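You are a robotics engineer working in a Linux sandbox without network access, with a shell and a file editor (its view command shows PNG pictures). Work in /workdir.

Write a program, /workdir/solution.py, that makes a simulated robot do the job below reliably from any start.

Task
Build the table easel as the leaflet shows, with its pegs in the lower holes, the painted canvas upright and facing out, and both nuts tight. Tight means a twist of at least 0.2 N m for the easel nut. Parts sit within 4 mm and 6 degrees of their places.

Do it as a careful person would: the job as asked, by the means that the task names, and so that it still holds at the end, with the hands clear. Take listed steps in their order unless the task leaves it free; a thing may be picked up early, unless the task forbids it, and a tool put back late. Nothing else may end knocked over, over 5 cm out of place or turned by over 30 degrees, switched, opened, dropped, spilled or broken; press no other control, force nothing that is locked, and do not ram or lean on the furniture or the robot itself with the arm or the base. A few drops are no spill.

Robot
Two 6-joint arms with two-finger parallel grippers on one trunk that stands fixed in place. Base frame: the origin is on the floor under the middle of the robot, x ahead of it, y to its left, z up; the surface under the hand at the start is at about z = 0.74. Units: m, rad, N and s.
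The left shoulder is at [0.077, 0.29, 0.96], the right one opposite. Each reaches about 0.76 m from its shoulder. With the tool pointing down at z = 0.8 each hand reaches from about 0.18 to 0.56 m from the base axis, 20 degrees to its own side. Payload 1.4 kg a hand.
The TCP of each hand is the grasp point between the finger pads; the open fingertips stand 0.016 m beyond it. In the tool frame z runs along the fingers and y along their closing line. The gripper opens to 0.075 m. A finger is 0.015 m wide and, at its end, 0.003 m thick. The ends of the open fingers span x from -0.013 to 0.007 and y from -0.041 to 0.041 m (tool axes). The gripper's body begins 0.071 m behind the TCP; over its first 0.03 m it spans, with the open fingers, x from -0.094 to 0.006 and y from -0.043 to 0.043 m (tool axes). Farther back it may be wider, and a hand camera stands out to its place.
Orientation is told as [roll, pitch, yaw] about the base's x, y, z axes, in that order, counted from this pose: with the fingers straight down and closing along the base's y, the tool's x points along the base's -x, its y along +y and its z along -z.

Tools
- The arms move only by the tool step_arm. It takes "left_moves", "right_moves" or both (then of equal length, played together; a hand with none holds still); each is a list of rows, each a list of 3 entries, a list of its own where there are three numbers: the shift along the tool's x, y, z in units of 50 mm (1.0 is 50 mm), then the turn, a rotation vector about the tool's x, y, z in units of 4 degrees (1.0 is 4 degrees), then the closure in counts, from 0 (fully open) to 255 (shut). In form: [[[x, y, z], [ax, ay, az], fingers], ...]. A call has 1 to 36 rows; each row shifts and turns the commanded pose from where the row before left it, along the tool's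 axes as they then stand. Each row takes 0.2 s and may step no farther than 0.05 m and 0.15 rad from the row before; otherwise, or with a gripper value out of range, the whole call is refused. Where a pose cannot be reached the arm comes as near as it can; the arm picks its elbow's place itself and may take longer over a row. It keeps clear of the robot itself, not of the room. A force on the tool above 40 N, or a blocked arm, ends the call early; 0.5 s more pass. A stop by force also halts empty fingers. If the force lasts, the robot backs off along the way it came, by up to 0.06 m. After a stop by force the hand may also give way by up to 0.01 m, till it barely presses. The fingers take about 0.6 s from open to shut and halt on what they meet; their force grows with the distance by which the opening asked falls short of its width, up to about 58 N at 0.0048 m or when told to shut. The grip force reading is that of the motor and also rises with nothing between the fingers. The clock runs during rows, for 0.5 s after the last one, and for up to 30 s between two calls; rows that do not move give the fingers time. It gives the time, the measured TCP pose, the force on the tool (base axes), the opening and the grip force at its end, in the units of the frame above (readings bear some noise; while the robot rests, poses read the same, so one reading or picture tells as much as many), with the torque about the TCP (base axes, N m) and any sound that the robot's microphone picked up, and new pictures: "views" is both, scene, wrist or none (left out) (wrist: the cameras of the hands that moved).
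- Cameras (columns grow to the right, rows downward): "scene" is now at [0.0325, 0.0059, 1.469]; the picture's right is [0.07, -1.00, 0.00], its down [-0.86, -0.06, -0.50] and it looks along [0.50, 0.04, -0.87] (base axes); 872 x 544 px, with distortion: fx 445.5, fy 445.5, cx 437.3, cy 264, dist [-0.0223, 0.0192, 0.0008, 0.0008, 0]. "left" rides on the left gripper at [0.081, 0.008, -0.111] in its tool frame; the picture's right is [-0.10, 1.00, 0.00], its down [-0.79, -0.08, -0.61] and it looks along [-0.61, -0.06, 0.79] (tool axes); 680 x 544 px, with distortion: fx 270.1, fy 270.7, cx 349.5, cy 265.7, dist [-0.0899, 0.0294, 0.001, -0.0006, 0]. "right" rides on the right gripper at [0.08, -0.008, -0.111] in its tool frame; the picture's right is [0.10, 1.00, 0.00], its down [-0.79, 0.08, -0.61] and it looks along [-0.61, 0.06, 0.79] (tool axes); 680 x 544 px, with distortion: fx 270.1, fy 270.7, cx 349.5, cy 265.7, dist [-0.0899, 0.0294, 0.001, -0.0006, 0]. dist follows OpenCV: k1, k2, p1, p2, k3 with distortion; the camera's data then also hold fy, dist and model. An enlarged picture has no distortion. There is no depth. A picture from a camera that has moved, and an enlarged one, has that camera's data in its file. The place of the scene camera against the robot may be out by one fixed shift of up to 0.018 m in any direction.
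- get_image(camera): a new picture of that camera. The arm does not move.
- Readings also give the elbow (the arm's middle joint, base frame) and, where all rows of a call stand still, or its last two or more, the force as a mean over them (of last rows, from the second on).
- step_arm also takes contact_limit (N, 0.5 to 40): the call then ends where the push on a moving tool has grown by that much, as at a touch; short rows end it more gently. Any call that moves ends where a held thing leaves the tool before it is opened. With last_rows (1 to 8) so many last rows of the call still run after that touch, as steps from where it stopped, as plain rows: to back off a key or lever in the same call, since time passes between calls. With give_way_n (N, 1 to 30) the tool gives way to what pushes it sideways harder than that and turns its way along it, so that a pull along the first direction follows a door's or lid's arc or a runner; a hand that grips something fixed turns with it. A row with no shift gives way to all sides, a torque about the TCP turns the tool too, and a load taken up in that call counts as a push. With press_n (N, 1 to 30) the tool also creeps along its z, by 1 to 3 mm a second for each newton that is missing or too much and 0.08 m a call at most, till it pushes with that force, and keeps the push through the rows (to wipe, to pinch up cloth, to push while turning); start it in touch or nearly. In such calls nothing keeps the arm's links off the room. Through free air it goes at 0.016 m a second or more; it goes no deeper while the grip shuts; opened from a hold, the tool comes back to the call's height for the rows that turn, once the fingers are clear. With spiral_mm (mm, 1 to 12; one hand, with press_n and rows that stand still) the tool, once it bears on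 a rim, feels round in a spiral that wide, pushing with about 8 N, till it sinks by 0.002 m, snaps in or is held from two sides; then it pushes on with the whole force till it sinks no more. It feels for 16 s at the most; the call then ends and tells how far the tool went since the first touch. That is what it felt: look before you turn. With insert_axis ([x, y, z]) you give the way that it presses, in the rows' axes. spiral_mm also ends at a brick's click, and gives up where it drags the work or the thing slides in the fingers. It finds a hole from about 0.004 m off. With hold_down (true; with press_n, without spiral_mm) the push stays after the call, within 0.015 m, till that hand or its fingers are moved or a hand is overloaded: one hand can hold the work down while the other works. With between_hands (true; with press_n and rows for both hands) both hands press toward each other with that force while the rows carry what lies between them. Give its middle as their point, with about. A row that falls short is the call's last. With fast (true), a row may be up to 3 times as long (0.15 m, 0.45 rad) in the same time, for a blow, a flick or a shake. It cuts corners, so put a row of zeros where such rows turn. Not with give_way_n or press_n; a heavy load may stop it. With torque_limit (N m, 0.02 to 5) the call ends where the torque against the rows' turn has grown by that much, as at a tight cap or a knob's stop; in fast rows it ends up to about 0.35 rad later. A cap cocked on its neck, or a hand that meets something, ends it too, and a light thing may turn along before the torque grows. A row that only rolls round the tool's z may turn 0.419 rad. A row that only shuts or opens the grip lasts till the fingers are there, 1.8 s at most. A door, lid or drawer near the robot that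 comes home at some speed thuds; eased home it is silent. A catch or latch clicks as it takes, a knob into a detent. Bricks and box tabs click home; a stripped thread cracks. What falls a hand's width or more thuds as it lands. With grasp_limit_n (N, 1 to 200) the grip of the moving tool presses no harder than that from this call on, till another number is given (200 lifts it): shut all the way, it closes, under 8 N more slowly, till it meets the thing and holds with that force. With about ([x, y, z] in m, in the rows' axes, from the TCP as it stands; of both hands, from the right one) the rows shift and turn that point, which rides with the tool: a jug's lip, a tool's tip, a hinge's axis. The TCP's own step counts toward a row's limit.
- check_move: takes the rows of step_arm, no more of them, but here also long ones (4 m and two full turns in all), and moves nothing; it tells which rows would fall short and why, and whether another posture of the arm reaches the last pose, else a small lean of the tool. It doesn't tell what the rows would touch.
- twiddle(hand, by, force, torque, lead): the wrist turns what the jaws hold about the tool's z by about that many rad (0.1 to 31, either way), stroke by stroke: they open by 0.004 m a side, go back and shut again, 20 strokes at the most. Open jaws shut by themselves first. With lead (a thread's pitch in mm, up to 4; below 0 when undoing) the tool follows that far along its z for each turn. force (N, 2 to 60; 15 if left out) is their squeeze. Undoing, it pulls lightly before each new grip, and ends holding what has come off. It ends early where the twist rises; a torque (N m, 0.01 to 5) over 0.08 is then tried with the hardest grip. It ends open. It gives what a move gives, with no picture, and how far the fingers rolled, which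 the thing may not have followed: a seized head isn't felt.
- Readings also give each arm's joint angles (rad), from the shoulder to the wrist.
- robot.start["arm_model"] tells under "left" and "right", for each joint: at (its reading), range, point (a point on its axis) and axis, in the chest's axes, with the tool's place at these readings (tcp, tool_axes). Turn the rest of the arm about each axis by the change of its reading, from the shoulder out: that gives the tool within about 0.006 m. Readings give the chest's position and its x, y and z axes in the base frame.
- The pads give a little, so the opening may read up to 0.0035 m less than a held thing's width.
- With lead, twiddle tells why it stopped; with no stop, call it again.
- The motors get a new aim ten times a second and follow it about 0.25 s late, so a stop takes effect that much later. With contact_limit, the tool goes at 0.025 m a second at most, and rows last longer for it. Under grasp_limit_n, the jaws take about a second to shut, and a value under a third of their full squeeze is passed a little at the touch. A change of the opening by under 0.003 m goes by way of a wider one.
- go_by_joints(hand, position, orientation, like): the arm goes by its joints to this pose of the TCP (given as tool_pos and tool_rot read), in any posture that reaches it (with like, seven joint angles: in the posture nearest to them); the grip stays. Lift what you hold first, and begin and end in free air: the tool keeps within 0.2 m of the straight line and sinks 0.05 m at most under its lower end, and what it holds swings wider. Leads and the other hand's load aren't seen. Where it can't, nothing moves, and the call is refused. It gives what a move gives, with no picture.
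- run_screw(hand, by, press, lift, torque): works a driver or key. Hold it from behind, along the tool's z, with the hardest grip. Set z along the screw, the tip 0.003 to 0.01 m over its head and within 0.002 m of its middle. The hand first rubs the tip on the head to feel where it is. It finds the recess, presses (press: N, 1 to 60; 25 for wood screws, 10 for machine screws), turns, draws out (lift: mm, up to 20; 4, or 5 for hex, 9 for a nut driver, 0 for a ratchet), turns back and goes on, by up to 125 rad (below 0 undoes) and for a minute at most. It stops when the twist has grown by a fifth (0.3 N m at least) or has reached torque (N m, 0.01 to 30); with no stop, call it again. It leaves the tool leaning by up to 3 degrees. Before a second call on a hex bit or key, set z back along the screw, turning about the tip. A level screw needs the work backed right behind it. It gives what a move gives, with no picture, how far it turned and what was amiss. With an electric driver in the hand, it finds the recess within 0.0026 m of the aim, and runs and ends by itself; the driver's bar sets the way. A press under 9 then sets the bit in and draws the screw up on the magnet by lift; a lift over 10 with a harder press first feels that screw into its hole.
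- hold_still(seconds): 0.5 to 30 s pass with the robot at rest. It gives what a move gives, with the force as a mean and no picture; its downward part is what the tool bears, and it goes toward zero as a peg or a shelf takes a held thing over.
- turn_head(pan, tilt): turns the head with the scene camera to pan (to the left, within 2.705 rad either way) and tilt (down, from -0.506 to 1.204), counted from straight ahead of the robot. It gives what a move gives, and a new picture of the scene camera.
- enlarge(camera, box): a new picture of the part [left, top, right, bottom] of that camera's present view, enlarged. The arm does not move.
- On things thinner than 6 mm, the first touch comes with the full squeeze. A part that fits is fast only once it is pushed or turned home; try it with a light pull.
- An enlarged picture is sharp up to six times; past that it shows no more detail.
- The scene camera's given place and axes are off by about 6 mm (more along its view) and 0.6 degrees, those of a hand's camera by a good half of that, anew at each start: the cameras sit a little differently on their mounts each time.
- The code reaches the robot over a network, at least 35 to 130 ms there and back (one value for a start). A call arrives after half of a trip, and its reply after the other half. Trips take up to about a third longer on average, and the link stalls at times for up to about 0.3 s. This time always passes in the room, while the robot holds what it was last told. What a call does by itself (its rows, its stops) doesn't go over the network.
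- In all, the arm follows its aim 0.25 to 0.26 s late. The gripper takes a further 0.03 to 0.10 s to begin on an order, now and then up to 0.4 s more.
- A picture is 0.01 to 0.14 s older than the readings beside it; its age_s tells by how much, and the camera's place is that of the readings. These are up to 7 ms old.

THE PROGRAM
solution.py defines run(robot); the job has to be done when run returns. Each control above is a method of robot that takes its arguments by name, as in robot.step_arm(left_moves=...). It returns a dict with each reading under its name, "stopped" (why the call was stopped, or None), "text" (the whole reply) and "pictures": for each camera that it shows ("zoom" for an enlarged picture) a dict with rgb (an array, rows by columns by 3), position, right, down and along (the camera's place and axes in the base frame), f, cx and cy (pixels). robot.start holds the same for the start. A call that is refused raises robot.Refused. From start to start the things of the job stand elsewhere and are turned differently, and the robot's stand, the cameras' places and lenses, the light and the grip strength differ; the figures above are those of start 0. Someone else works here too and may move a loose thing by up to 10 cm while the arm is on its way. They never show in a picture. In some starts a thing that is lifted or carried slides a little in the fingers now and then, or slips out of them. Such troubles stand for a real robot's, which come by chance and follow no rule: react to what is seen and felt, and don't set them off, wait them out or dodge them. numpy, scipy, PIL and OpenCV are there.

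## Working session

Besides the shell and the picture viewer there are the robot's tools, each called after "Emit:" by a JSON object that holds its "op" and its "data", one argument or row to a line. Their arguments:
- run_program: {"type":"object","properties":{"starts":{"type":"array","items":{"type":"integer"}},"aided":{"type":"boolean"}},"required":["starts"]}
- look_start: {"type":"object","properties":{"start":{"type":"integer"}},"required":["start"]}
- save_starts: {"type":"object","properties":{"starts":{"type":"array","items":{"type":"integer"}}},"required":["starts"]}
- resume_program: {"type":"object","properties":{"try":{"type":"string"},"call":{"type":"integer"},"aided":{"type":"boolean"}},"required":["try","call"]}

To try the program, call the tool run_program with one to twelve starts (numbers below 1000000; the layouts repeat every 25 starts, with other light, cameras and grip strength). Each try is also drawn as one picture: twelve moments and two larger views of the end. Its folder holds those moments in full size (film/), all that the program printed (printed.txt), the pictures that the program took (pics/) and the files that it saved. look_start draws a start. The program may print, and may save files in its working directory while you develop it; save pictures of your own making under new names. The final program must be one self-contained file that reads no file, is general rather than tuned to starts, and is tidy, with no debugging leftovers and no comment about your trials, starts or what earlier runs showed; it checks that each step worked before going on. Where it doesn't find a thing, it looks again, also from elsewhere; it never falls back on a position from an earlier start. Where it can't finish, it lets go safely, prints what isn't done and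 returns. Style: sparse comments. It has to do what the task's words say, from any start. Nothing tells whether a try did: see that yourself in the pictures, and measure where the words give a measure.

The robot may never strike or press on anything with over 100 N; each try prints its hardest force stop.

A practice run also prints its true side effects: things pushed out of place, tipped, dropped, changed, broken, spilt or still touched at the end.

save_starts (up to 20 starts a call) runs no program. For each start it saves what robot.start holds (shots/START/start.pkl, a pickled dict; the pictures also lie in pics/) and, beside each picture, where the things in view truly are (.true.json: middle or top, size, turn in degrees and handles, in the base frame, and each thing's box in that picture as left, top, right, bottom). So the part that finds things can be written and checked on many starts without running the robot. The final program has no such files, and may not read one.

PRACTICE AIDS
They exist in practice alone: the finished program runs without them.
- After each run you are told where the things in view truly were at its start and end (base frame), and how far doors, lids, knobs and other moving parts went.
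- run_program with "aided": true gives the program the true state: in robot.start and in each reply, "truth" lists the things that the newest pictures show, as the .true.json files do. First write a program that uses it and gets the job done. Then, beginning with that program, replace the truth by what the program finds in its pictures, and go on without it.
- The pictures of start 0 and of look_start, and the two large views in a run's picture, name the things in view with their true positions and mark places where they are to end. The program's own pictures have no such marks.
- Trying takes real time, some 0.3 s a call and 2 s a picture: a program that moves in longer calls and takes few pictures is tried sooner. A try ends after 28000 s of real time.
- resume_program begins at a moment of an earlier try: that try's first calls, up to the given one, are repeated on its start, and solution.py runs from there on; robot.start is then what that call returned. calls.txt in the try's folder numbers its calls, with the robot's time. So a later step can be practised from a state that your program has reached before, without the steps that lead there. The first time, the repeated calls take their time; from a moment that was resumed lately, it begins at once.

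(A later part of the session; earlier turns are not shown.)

```bash
cd /workdir; ls -la dev runs; wc -l dev/*.py
```

```text
dev:
total 116
drwxr-xr-x 3 agent agent  4096 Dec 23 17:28 .
drwxr-xr-x 7 agent agent  4096 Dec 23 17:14 ..
drwxr-xr-x 2 agent agent  4096 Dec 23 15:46 __pycache__
-rw-r--r-- 1 agent agent  9196 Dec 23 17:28 arm.py
-rw-r--r-- 1 agent agent  3686 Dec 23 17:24 belief.py
-rw-r--r-- 1 agent agent  7612 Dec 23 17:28 bench.py
-rw-r--r-- 1 agent agent  3353 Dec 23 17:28 body.py
-rw-r--r-- 1 agent agent  3977 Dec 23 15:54 dims.py
-rw-r--r-- 1 agent agent  2109 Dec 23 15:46 explore.py
-rw-r--r-- 1 agent agent  7536 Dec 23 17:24 find.py
-rw-r--r-- 1 agent agent  6967 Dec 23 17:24 geom.py
-rw-r--r-- 1 agent agent  4147 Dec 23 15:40 kin.py
-rw-r--r-- 1 agent agent  1603 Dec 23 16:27 parts.py
-rw-r--r-- 1 agent agent   802 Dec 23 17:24 truth.py
-rw-r--r-- 1 agent agent  1964 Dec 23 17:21 util.py
-rw-r--r-- 1 agent agent 12640 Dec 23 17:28 vision.py
-rw-r--r-- 1 agent agent 13474 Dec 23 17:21 vision_old.py

runs:
total 104
drwxr-xr-x 26 agent agent 4096 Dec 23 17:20 .
drwxr-xr-x  7 agent agent 4096 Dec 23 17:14 ..
drwxr-xr-x  3 agent agent 4096 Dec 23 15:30 002_start1
drwxr-xr-x  4 agent agent 4096 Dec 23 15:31 003_start1
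drwxr-xr-x  4 agent agent 4096 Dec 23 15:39 004_start1
drwxr-xr-x  4 agent agent 4096 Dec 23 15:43 005_start1
drwxr-xr-x  4 agent agent 4096 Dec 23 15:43 005_start2
drwxr-xr-x  4 agent agent 4096 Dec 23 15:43 005_start3
drwxr-xr-x  4 agent agent 4096 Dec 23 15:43 005_start4
drwxr-xr-x  4 agent agent 4096 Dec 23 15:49 006_start1
drwxr-xr-x  4 agent agent 4096 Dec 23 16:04 007_start1
drwxr-xr-x  4 agent agent 4096 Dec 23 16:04 007_start2
drwxr-xr-x  4 agent agent 4096 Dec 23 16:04 007_start5
drwxr-xr-x  4 agent agent 4096 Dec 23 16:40 008_start1
drwxr-xr-x  4 agent agent 4096 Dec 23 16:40 008_start2
drwxr-xr-x  4 agent agent 4096 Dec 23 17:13 009_start1
drwxr-xr-x  4 agent agent 4096 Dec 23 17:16 010_start1
drwxr-xr-x  4 agent agent 4096 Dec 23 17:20 011_start0
drwxr-xr-x  4 agent agent 4096 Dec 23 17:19 011_start10
drwxr-xr-x  4 agent agent 4096 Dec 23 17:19 011_start11
drwxr-xr-x  4 agent agent 4096 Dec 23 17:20 011_start3
drwxr-xr-x  4 agent agent 4096 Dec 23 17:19 011_start4
drwxr-xr-x  4 agent agent 4096 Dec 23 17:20 011_start6
drwxr-xr-x  4 agent agent 4096 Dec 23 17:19 011_start7
drwxr-xr-x  4 agent agent 4096 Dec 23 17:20 011_start8
drwxr-xr-x  4 agent agent 4096 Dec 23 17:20 011_start9
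  201 dev/arm.py
  100 dev/belief.py
  142 dev/bench.py
   85 dev/body.py
   50 dev/dims.py
   33 dev/explore.py
  134 dev/find.py
  159 dev/geom.py
  149 dev/kin.py
   23 dev/parts.py
   15 dev/truth.py
   38 dev/util.py
  256 dev/vision.py
  289 dev/vision_old.py
 1674 total
```

```bash
cd /workdir/dev; cat kin.py geom.py parts.py body.py
```

```text
import math
import numpy as np
import cv2

DOWN = np.diag([-1., 1., -1.])
EX, EY, EZ = np.eye(3)


def rot(v):
    return cv2.Rodrigues(np.asarray(v, float).reshape(3))[0]


def rotvec(R):
    w = np.array([R[2, 1] - R[1, 2], R[0, 2] - R[2, 0], R[1, 0] - R[0, 1]]) / 2
    s, c = math.sqrt(w @ w), (R[0, 0] + R[1, 1] + R[2, 2] - 1) / 2
    if c < -0.99:
        return cv2.Rodrigues(np.ascontiguousarray(R))[0].ravel()
    return w * (math.atan2(s, c) / s if s > 1e-9 else 1.)


def rx(a):
    c, s = math.cos(a), math.sin(a)
    return np.array([[1, 0, 0], [0, c, -s], [0, s, c]])


def ry(a):
    c, s = math.cos(a), math.sin(a)
    return np.array([[c, 0, s], [0, 1, 0], [-s, 0, c]])


def rz(a):
    c, s = math.cos(a), math.sin(a)
    return np.array([[c, -s, 0], [s, c, 0], [0, 0, 1]])


def pose(R=None, p=(0, 0, 0)):
    T = np.eye(4)
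    if R is not None:
        T[:3, :3] = R
    T[:3, 3] = p
    return T


def shift(x=0., y=0., z=0.):
    return pose(None, (x, y, z))


def inv(T):
    return pose(T[:3, :3].T, -T[:3, :3].T @ T[:3, 3])


def apply(T, P):
    return np.asarray(P, float) @ T[:3, :3].T + T[:3, 3]


def unit(v):
    v = np.asarray(v, float)
    return v / np.linalg.norm(v)


def wrap(a):
    return (a + np.pi) % (2 * np.pi) - np.pi


def yaw_of(T):
    return math.atan2(T[1, 0], T[0, 0])


def gap(A, B):
    return np.linalg.norm(A[:3, 3] - B[:3, 3]), np.linalg.norm(rotvec(A[:3, :3].T @ B[:3, :3]))


def blend(A, B, t):
    return pose(A[:3, :3] @ rot(t * rotvec(A[:3, :3].T @ B[:3, :3])), A[:3, 3] + t * (B[:3, 3] - A[:3, 3]))


SIDE = {'left': 1, 'right': -1}
UPPER, FORE, FORE_UP, WRIST, HAND, CRANK = 0.264, 0.245, 0.06, 0.074, 0.1663, 0.044
LOW = np.array([-2.55, -1.535, -1.535, -3.106, -1.535, -2.059])
HIGH = np.array([2.55, 2.059, 1.483, -0.035, 1.535, 2.059])


def chain(side, q):
    """Tool pose, a point on each joint's axis, and the axes."""
    R1 = rz(q[0])
    p1 = np.array([0.06, 0.3 * side, 0.92])
    p2 = p1 + R1 @ (0.02, 0, 0.04)
    R2 = R1 @ ry(q[1])
    p3 = p2 + R2[:, 2] * UPPER
    R3 = R2 @ ry(q[2])
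    p4 = p3 + R3 @ (FORE, 0, FORE_UP)
    R4 = R3 @ ry(q[3])
    p5 = p4 - R4[:, 2] * WRIST
    R6 = R4 @ rx(q[4]) @ rz(q[5])
    T = pose(R6 @ DOWN, p5 - R6 @ (CRANK, 0, HAND))
    return T, np.array([p1, p2, p3, p4, p5, p5]), np.array([EZ, R1[:, 1], R1[:, 1], R1[:, 1], R4[:, 0], R6[:, 2]])


def fk(side, q):
    return chain(side, q)[0]


def jacobian(side, q):
    T, P, A = chain(side, q)
    return np.vstack([np.cross(A, T[:3, 3] - P).T, A.T])


def ik(side, T, margin=0.):
    """Elbow-up joint angles for a tool pose, or None."""
    R = T[:3, :3] @ DOWN
    w = T[:3, 3] + R @ (CRANK, 0, HAND) - (0.06, 0.3 * side, 0.96)
    q1 = math.atan2(w[1], w[0])
    M = rz(-q1) @ R
    q5 = -math.asin(max(-1., min(1., M[1, 2])))
    pitch = math.atan2(M[0, 2], M[2, 2])
    q6 = math.atan2(M[1, 0], M[1, 1])
    r = math.hypot(w[0], w[1]) - 0.02 + WRIST * math.sin(pitch)
    z = w[2] + WRIST * math.cos(pitch)
    fore = math.hypot(FORE, FORE_UP)
    c = (r * r + z * z - UPPER ** 2 - fore ** 2) / (2 * UPPER * fore)
    if abs(c) > 1 or (margin > 0 and c > math.cos(min(0.45, 6 * margin))):
        return None
    bend = math.acos(c)
    q2 = math.atan2(r, z) - math.atan2(fore * math.sin(bend), UPPER + fore * c)
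    q3 = bend - math.atan2(FORE, FORE_UP)
    q = np.array([q1, q2, q3, pitch - q2 - q3, q5, q6])
    if margin >= 0 and ((q < LOW + margin).any() or (q > HIGH - margin).any()):
        return None
    return q


def read_pose(reply, name):
    a = reply[name + '_tool_rot']
    return pose(rz(a[2]) @ ry(a[1]) @ rx(a[0]) @ DOWN, reply[name + '_tool_pos'])


def read_joints(reply, name):
    j, s = reply[name + '_joint angles'], SIDE[name]
    return np.array([-s * j[0], j[1], j[3] - np.pi / 2, j[4] - np.pi / 2, s * (j[5] - np.pi / 2), s * j[6]])


def euler_of(T):
    R = T[:3, :3] @ DOWN
    return [math.atan2(R[2, 1], R[2, 2]), -math.asin(max(-1., min(1., R[2, 0]))), math.atan2(R[1, 0], R[0, 0])]


def row_between(A, B, fingers):
    D = inv(A) @ B
    return [(D[:3, 3] / 0.05).tolist(), (rotvec(D[:3, :3]) / math.radians(4)).tolist(), int(fingers)]
from kin import *
from scipy.spatial import ConvexHull


def hull_planes(points):
    eq = ConvexHull(points).equations
    return eq[np.unique(np.round(eq * [1, 1, 1, 100], 4), axis=0, return_index=True)[1]]


def corners(b):
    return np.array([[x, y, z] for x in b[:2] for y in b[2:4] for z in b[4:]], float)


def across(axis):
    u = unit(np.cross(axis, EX if abs(axis[0]) < 0.9 else EY))
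    return u, np.cross(axis, u)


def prism(a, b, r, n=12):
    u, v = across(unit(b - a))
    t = np.arange(n) * 2 * np.pi / n
    rim = r * (np.outer(np.cos(t), u) + np.outer(np.sin(t), v))
    return np.vstack([a + rim, b + rim])


def merged_cells(full):
    full = full.copy()
    for start in np.argwhere(full):
        if not full[tuple(start)]:
            continue
        end = start + 1
        for a in range(3):
            while end[a] < full.shape[a]:
                more = end + np.eye(3, dtype=int)[a]
                if not full[tuple(map(slice, start, more))].all():
                    break
                end = more
        full[tuple(map(slice, start, end))] = False
        yield start, end


class Shape:
    """A solid given in mm: boxes less cut boxes, rods, round holes' rims and further hulls."""

    def __init__(self, add=(), cut=(), rods=(), rims=(), hulls=(), lines=(), parts=(), halo=0.):
        self.halo = halo / 1000
        self.hulls = [np.array(h, float) / 1000 for h in hulls]
        self.rods = [(np.array(a, float) / 1000, np.array(b, float) / 1000, r / 1000) for a, b, r, *_ in rods]
        self.lines = edges = [np.array(e, float) for e in lines]
        for T, part in parts:
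            self.hulls += [apply(T, h) for h in part.hulls]
            edges += [apply(T, e / 1000) * 1000 for e in part.lines]
        if len(add):
            boxes = np.array(list(add) + list(cut), float).reshape(-1, 3, 2)
            grid = [np.unique(boxes[:, a]) for a in range(3)]
            mid = np.stack(np.meshgrid(*[(g[1:] + g[:-1]) / 2 for g in grid], indexing='ij'), -1)[..., None, :]
            inside = ((mid > boxes[..., 0]) & (mid < boxes[..., 1])).all(-1)
            full = inside[..., :len(add)].any(-1) & ~inside[..., len(add):].any(-1)
            for lo, hi in merged_cells(full):
                self.hulls.append(corners([grid[a][i[a]] for a in range(3) for i in (lo, hi)]) / 1000)
            for a in range(3):
                b, c = [k for k in range(3) if k != a]
                F = np.pad(np.moveaxis(full, a, 0), ((0, 0), (1, 1), (1, 1))).astype(int)
                crease = (F[:, 1:, 1:] + F[:, :-1, :-1] - F[:, 1:, :-1] - F[:, :-1, 1:]) != 0
                for i, j, k in np.argwhere(crease):
                    if i and crease[i - 1, j, k]:
                        continue
                    n = i
                    while n < len(crease) and crease[n, j, k]:
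                        n += 1
                    e = np.zeros((2, 3))
                    e[:, a], e[:, b], e[:, c] = grid[a][[i, n]], grid[b][j], grid[c][k]
                    edges.append(e)
        rims = list(rims) + [(rod[end], np.subtract(rod[1], rod[0]), rod[2]) for rod in rods for end in rod[3:]]
        P, D, self.label = [np.zeros((0, 3))], [np.zeros((0, 3))], []
        for a, b in edges:
            n = int(np.linalg.norm(b - a) + 0.37)
            t = (np.arange(n) + 1.2) / (n + 1.4)
            P.append(a + np.outer(t, b - a))
            D.append(np.tile(unit(b - a), (n, 1)))
        for centre, axis, r in rims:
            u, v = across(unit(axis))
            t = np.arange(0, 2 * np.pi, 2 * np.pi / (36 if r < 8 else 72))
            P.append(centre + r * (np.outer(np.cos(t), u) + np.outer(np.sin(t), v)))
            D.append(np.outer(-np.sin(t), u) + np.outer(np.cos(t), v))
        self.label = np.repeat(np.arange(len(P)), [len(p) for p in P])
        self.P, self.D = np.vstack(P) / 1000, np.vstack(D)
        self.hulls += [prism(a, b, r) for a, b, r in self.rods]
        planes = [hull_planes(h) for h in self.hulls]
        most = max(map(len, planes))
        self.planes = np.array([np.vstack([p, np.repeat(p[:1], most - len(p), 0)]) for p in planes])
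        self.points = np.vstack(self.hulls)
        self.low, self.high = self.points.min(0), self.points.max(0)
        self.centre = (self.low + self.high) / 2
        self.radius = np.linalg.norm(self.points - self.centre, axis=1).max()

    def edges(self, eye):
        """Points, directions and edge numbers of the creases and of the outlines seen from eye."""
        P, D, L = [self.P], [self.D], [self.label]
        for k, (a, b, r) in enumerate(self.rods):
            axis = unit(b - a)
            out = eye - a - axis * ((eye - a) @ axis)
            far = np.linalg.norm(out)
            c = min(1., r / max(far, 1e-9))
            t = np.linspace(0.07, 0.93, 16)
            for s in (-1, 1):
                n = (c * out + s * math.sqrt(1 - c * c) * np.cross(axis, out)) / max(far, 1e-9)
                P.append(a + r * n + np.outer(t, b - a))
                D.append(np.tile(axis, (len(t), 1)))
                L.append(np.full(len(t), 1000 + 4 * k + s))
        return np.vstack(P), np.vstack(D), np.concatenate(L)

    def hides(self, P, eye, grow=0.):
        """Which of the points lie behind this solid as seen from eye."""
        ray = eye - P
        far = np.linalg.norm(ray, axis=1)
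        ray = ray / far[:, None]
        off = self.centre - P
        t = np.clip((off * ray).sum(1), 0, far)
        near = np.flatnonzero(np.linalg.norm(off - ray * t[:, None], axis=1) < self.radius + 2 * grow)
        hidden = np.zeros(len(P), bool)
        if len(near):
            N = self.planes[..., :3].reshape(-1, 3).T
            shape = (len(near),) + self.planes.shape[:2]
            height = (P[near] @ N).reshape(shape) + self.planes[..., 3] - grow
            rate = (ray[near] @ N).reshape(shape)
            t = -height / np.where(np.abs(rate) < 1e-9, 1e-9, rate)
            enter = np.maximum(np.where(rate < 0, t, -1).max(2), 0)
            leave = np.minimum(np.where(rate >= 0, t, 9).min(2), far[near, None])
            hidden[near] = (leave - enter > 4e-4).any(1)
        return hidden

    def distance(self, P):
        """A lower bound on each point's distance from the solid, below 0 inside."""
        height = (P @ self.planes[..., :3].reshape(-1, 3).T).reshape((len(P),) + self.planes.shape[:2])
        return (height + self.planes[..., 3]).max(2).min(1)


def spread(mm, deg):
    """Covariance of a pose from its standard deviations along and about its own axes."""
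    return np.diag(np.r_[np.broadcast_to(mm, 3) / 1000, np.radians(np.broadcast_to(deg, 3))] ** 2)


def nudge(d):
    return pose(rot(d[3:]), d[:3])


def offset(A, B):
    D = inv(A) @ B
    return np.r_[D[:3, 3], rotvec(D[:3, :3])]


def adjoint(T):
    R, p = T[:3, :3], T[:3, 3]
    return np.block([[R, np.cross(p, R.T).T], [np.zeros((3, 3)), R]])


def mm(x=0., y=0., z=0.):
    return shift(x / 1000, y / 1000, z / 1000)
from geom import *

TABLE = 0.74
LEAN = rx(-math.radians(10))
SOCKET = pose(LEAN, (0, 0, 0.018))

SHAPES = {
    'rail': Shape([(-100, 100, -15, 15, 0, 18)], [(-76.5, -43.5, -15, 15, 9, 18), (43.5, 76.5, -15, 15, 9, 18)]),
    'foot': Shape([(-16, 16, -64, 111, 0, 18)], [(-16, 16, 45.3, 76.3, 0, 9)],
                  parts=[(SOCKET, Shape([(-15, 15, -12.7, 12.7, -6, 32.3)], [(-9.5, 9.5, -6.5, 6.5, -6, 32.3)]))],
                  lines=[((-15, y, 18), (15, y, 18)) for y in (-12.9, 12.9)]),
    'upright': Shape([(-9, 9, -6, 6, 0, 212.3)], rods=[((0, 0, 212.3), (0, 0, 233), 2.8, 1)],
                     rims=[((0, y, z), EY, 3.2) for z in (62, 87) for y in (-6, 6)]),
    'peg': Shape(rods=[((0, -22.2, 0), (0, 0, 0), 6.5, 0, 1), ((0, 0, 0), (0, 12, 0), 3)]),
    'ledge': Shape([(-100, 100, -32.4, 13.6, 0, 12.6), (-100, 100, -32.4, -25.5, 12.6, 20.5)],
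                   [(-70, -50, -6.7, 6.7, 0, 12.6), (50, 70, -6.7, 6.7, 0, 12.6)]),
    'canvas': Shape([(-90, 90, -7, 7, 0, 129)]),
    'head': Shape([(-85, 85, -30, 14, 0, 12.5), (-85, 85, -30, -25.5, -8, 0)], rims=[((x, 0, 12.5), EZ, 3.75) for x in (-60, 60)]),
    'nut': Shape(rods=[((0, 0, 4), (0, 0, 14), 13, 0, 1)], rims=[((0, 0, 14), EZ, 3.3)], hulls=[prism(0 * EZ, 4 * EZ, 7)]),
    'canvas board': Shape([(-120, 120, -150, 150, 0, 6)] + [(x - 11, x + 11, y - 4.5, y + 4.5, 6, 36) for x in (-51, 51) for y in (105.5, 130.5)]),
    'upright board': Shape([(-130, 130, -150, 150, 0, 6)] + [(x - 5, x + 5, -137, 76, 6, 14) for x in (-55, 55)]
                           + [(x - 4.5, x + 4.5, 102, 142, 6, 15) for x in (-35, 35)]),
}
from parts import *
from scipy.spatial.distance import cdist


def finger_balls():
    balls = []
    for z in (14.4, 10, 5, 0, -6, -13, -21, -30, -41, -54):
        r = 1.6 + (14.4 - z) * 0.13
        near = np.interp(z, (-50, 16), (12, 4)) - r
        far = np.interp(z, (-54, -36, 16), (-96, -62, -10)) + r * 1.3
        balls += [(x, r, z, r) for x in np.linspace(near, far, 2 + int((near - far) / max(6, 1.6 * r)))]
    return np.array(balls) / 1000


FINGER = finger_balls()
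PALM = np.array([(x, y, -77, 12) for x in np.linspace(-85, -2, 6) for y in np.linspace(-38, 38, 6)]
                + [(-82, 0, -98, 19), (-44, 0, -108, 33), (-44, 0, -136, 33), (-44, 0, -166, 36)]
                + [(x, 0, -119, 8) for x in range(-5, 70, 11)] + [(82, y, -113, 17) for y in (-7, 7)]) / 1000


def hand_balls(opening):
    one = FINGER + (0, opening / 2, 0, 0)
    return np.vstack([one, one * (1, -1, 1, 1), PALM])


def link_balls(side, q):
    _, P, A = chain(side, q)
    motor = P[4] + 0.062 * A[4]
    links = [(P[0] - 0.04 * EZ, P[1], 2, 0.055), (P[1], P[2], 6, 0.046), (P[2], P[3], 7, 0.046), (P[3], motor, 3, 0.04)]
    return np.vstack([np.c_[np.linspace(a, b, n), np.full(n, r)] for a, b, n, r in links])


def moved(T, balls):
    return np.c_[apply(T, balls[:, :3]), balls[:, 3]]


def clearance(balls, solids, limit=0.05):
    """The least distance from the balls to the table and to the solids, given as (pose, shape)."""
    least = min(limit, (balls[:, 2] - balls[:, 3]).min() - TABLE)
    for T, shape in solids:
        P = (balls[:, :3] - T[:3, 3]) @ T[:3, :3]
        box = np.linalg.norm(np.maximum(np.maximum(shape.low - P, P - shape.high), 0), axis=1) - balls[:, 3]
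        near = box < max(least, 1e-9)
        if near.any():
            least = min(least, np.maximum(shape.distance(P[near]) - balls[near, 3], np.where(box[near] > 0, box[near], -1)).min())
    return least


def surface_balls(shape):
    """Small balls that cover a solid's edges and faces."""
    step = max(0.004, shape.radius / 11)
    grid = np.stack(np.meshgrid(*[np.linspace(a, b, 2 + int((b - a) / step / 1.5)) for a, b in zip(shape.low, shape.high)]), -1)
    grid = grid.reshape(-1, 3)
    P = np.vstack([shape.points, shape.P, grid[np.abs(shape.distance(grid)) < 1e-4]])
    P = P[np.unique(np.round(P / step), axis=0, return_index=True)[1]]
    return np.c_[P, np.full(len(P), 0.0005)]


SKIN = {kind: surface_balls(shape) for kind, shape in SHAPES.items()}


def ball_gap(a, b, limit):
    for _ in range(2):
        low, high = (b[:, :3] - b[:, 3:]).min(0) - limit, (b[:, :3] + b[:, 3:]).max(0) + limit
        a, b = b, a[((a[:, :3] + a[:, 3:] > low) & (a[:, :3] - a[:, 3:] < high)).all(1)]
        if not len(b):
            return limit
    return min(limit, (cdist(a[:, :3], b[:, :3]) - a[:, 3:] - b[:, 3]).min())


class Balls:
    """An arm as something that hides what lies behind it."""
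    halo = 0.003

    def __init__(self, balls):
        self.balls = balls

    def hides(self, P, eye, grow=0.):
        C, r = self.balls[:, :3] - eye, self.balls[:, 3] + grow
        apart = (C * C).sum(1)
        use = apart > (r + 0.012) ** 2
        far = np.linalg.norm(P - eye, axis=1)[:, None]
        along = (P - eye) @ C[use].T / far
        t = np.clip(along, 0, far)
        return (apart[use] - 2 * t * along + t * t < r[use] ** 2).any(1)
```

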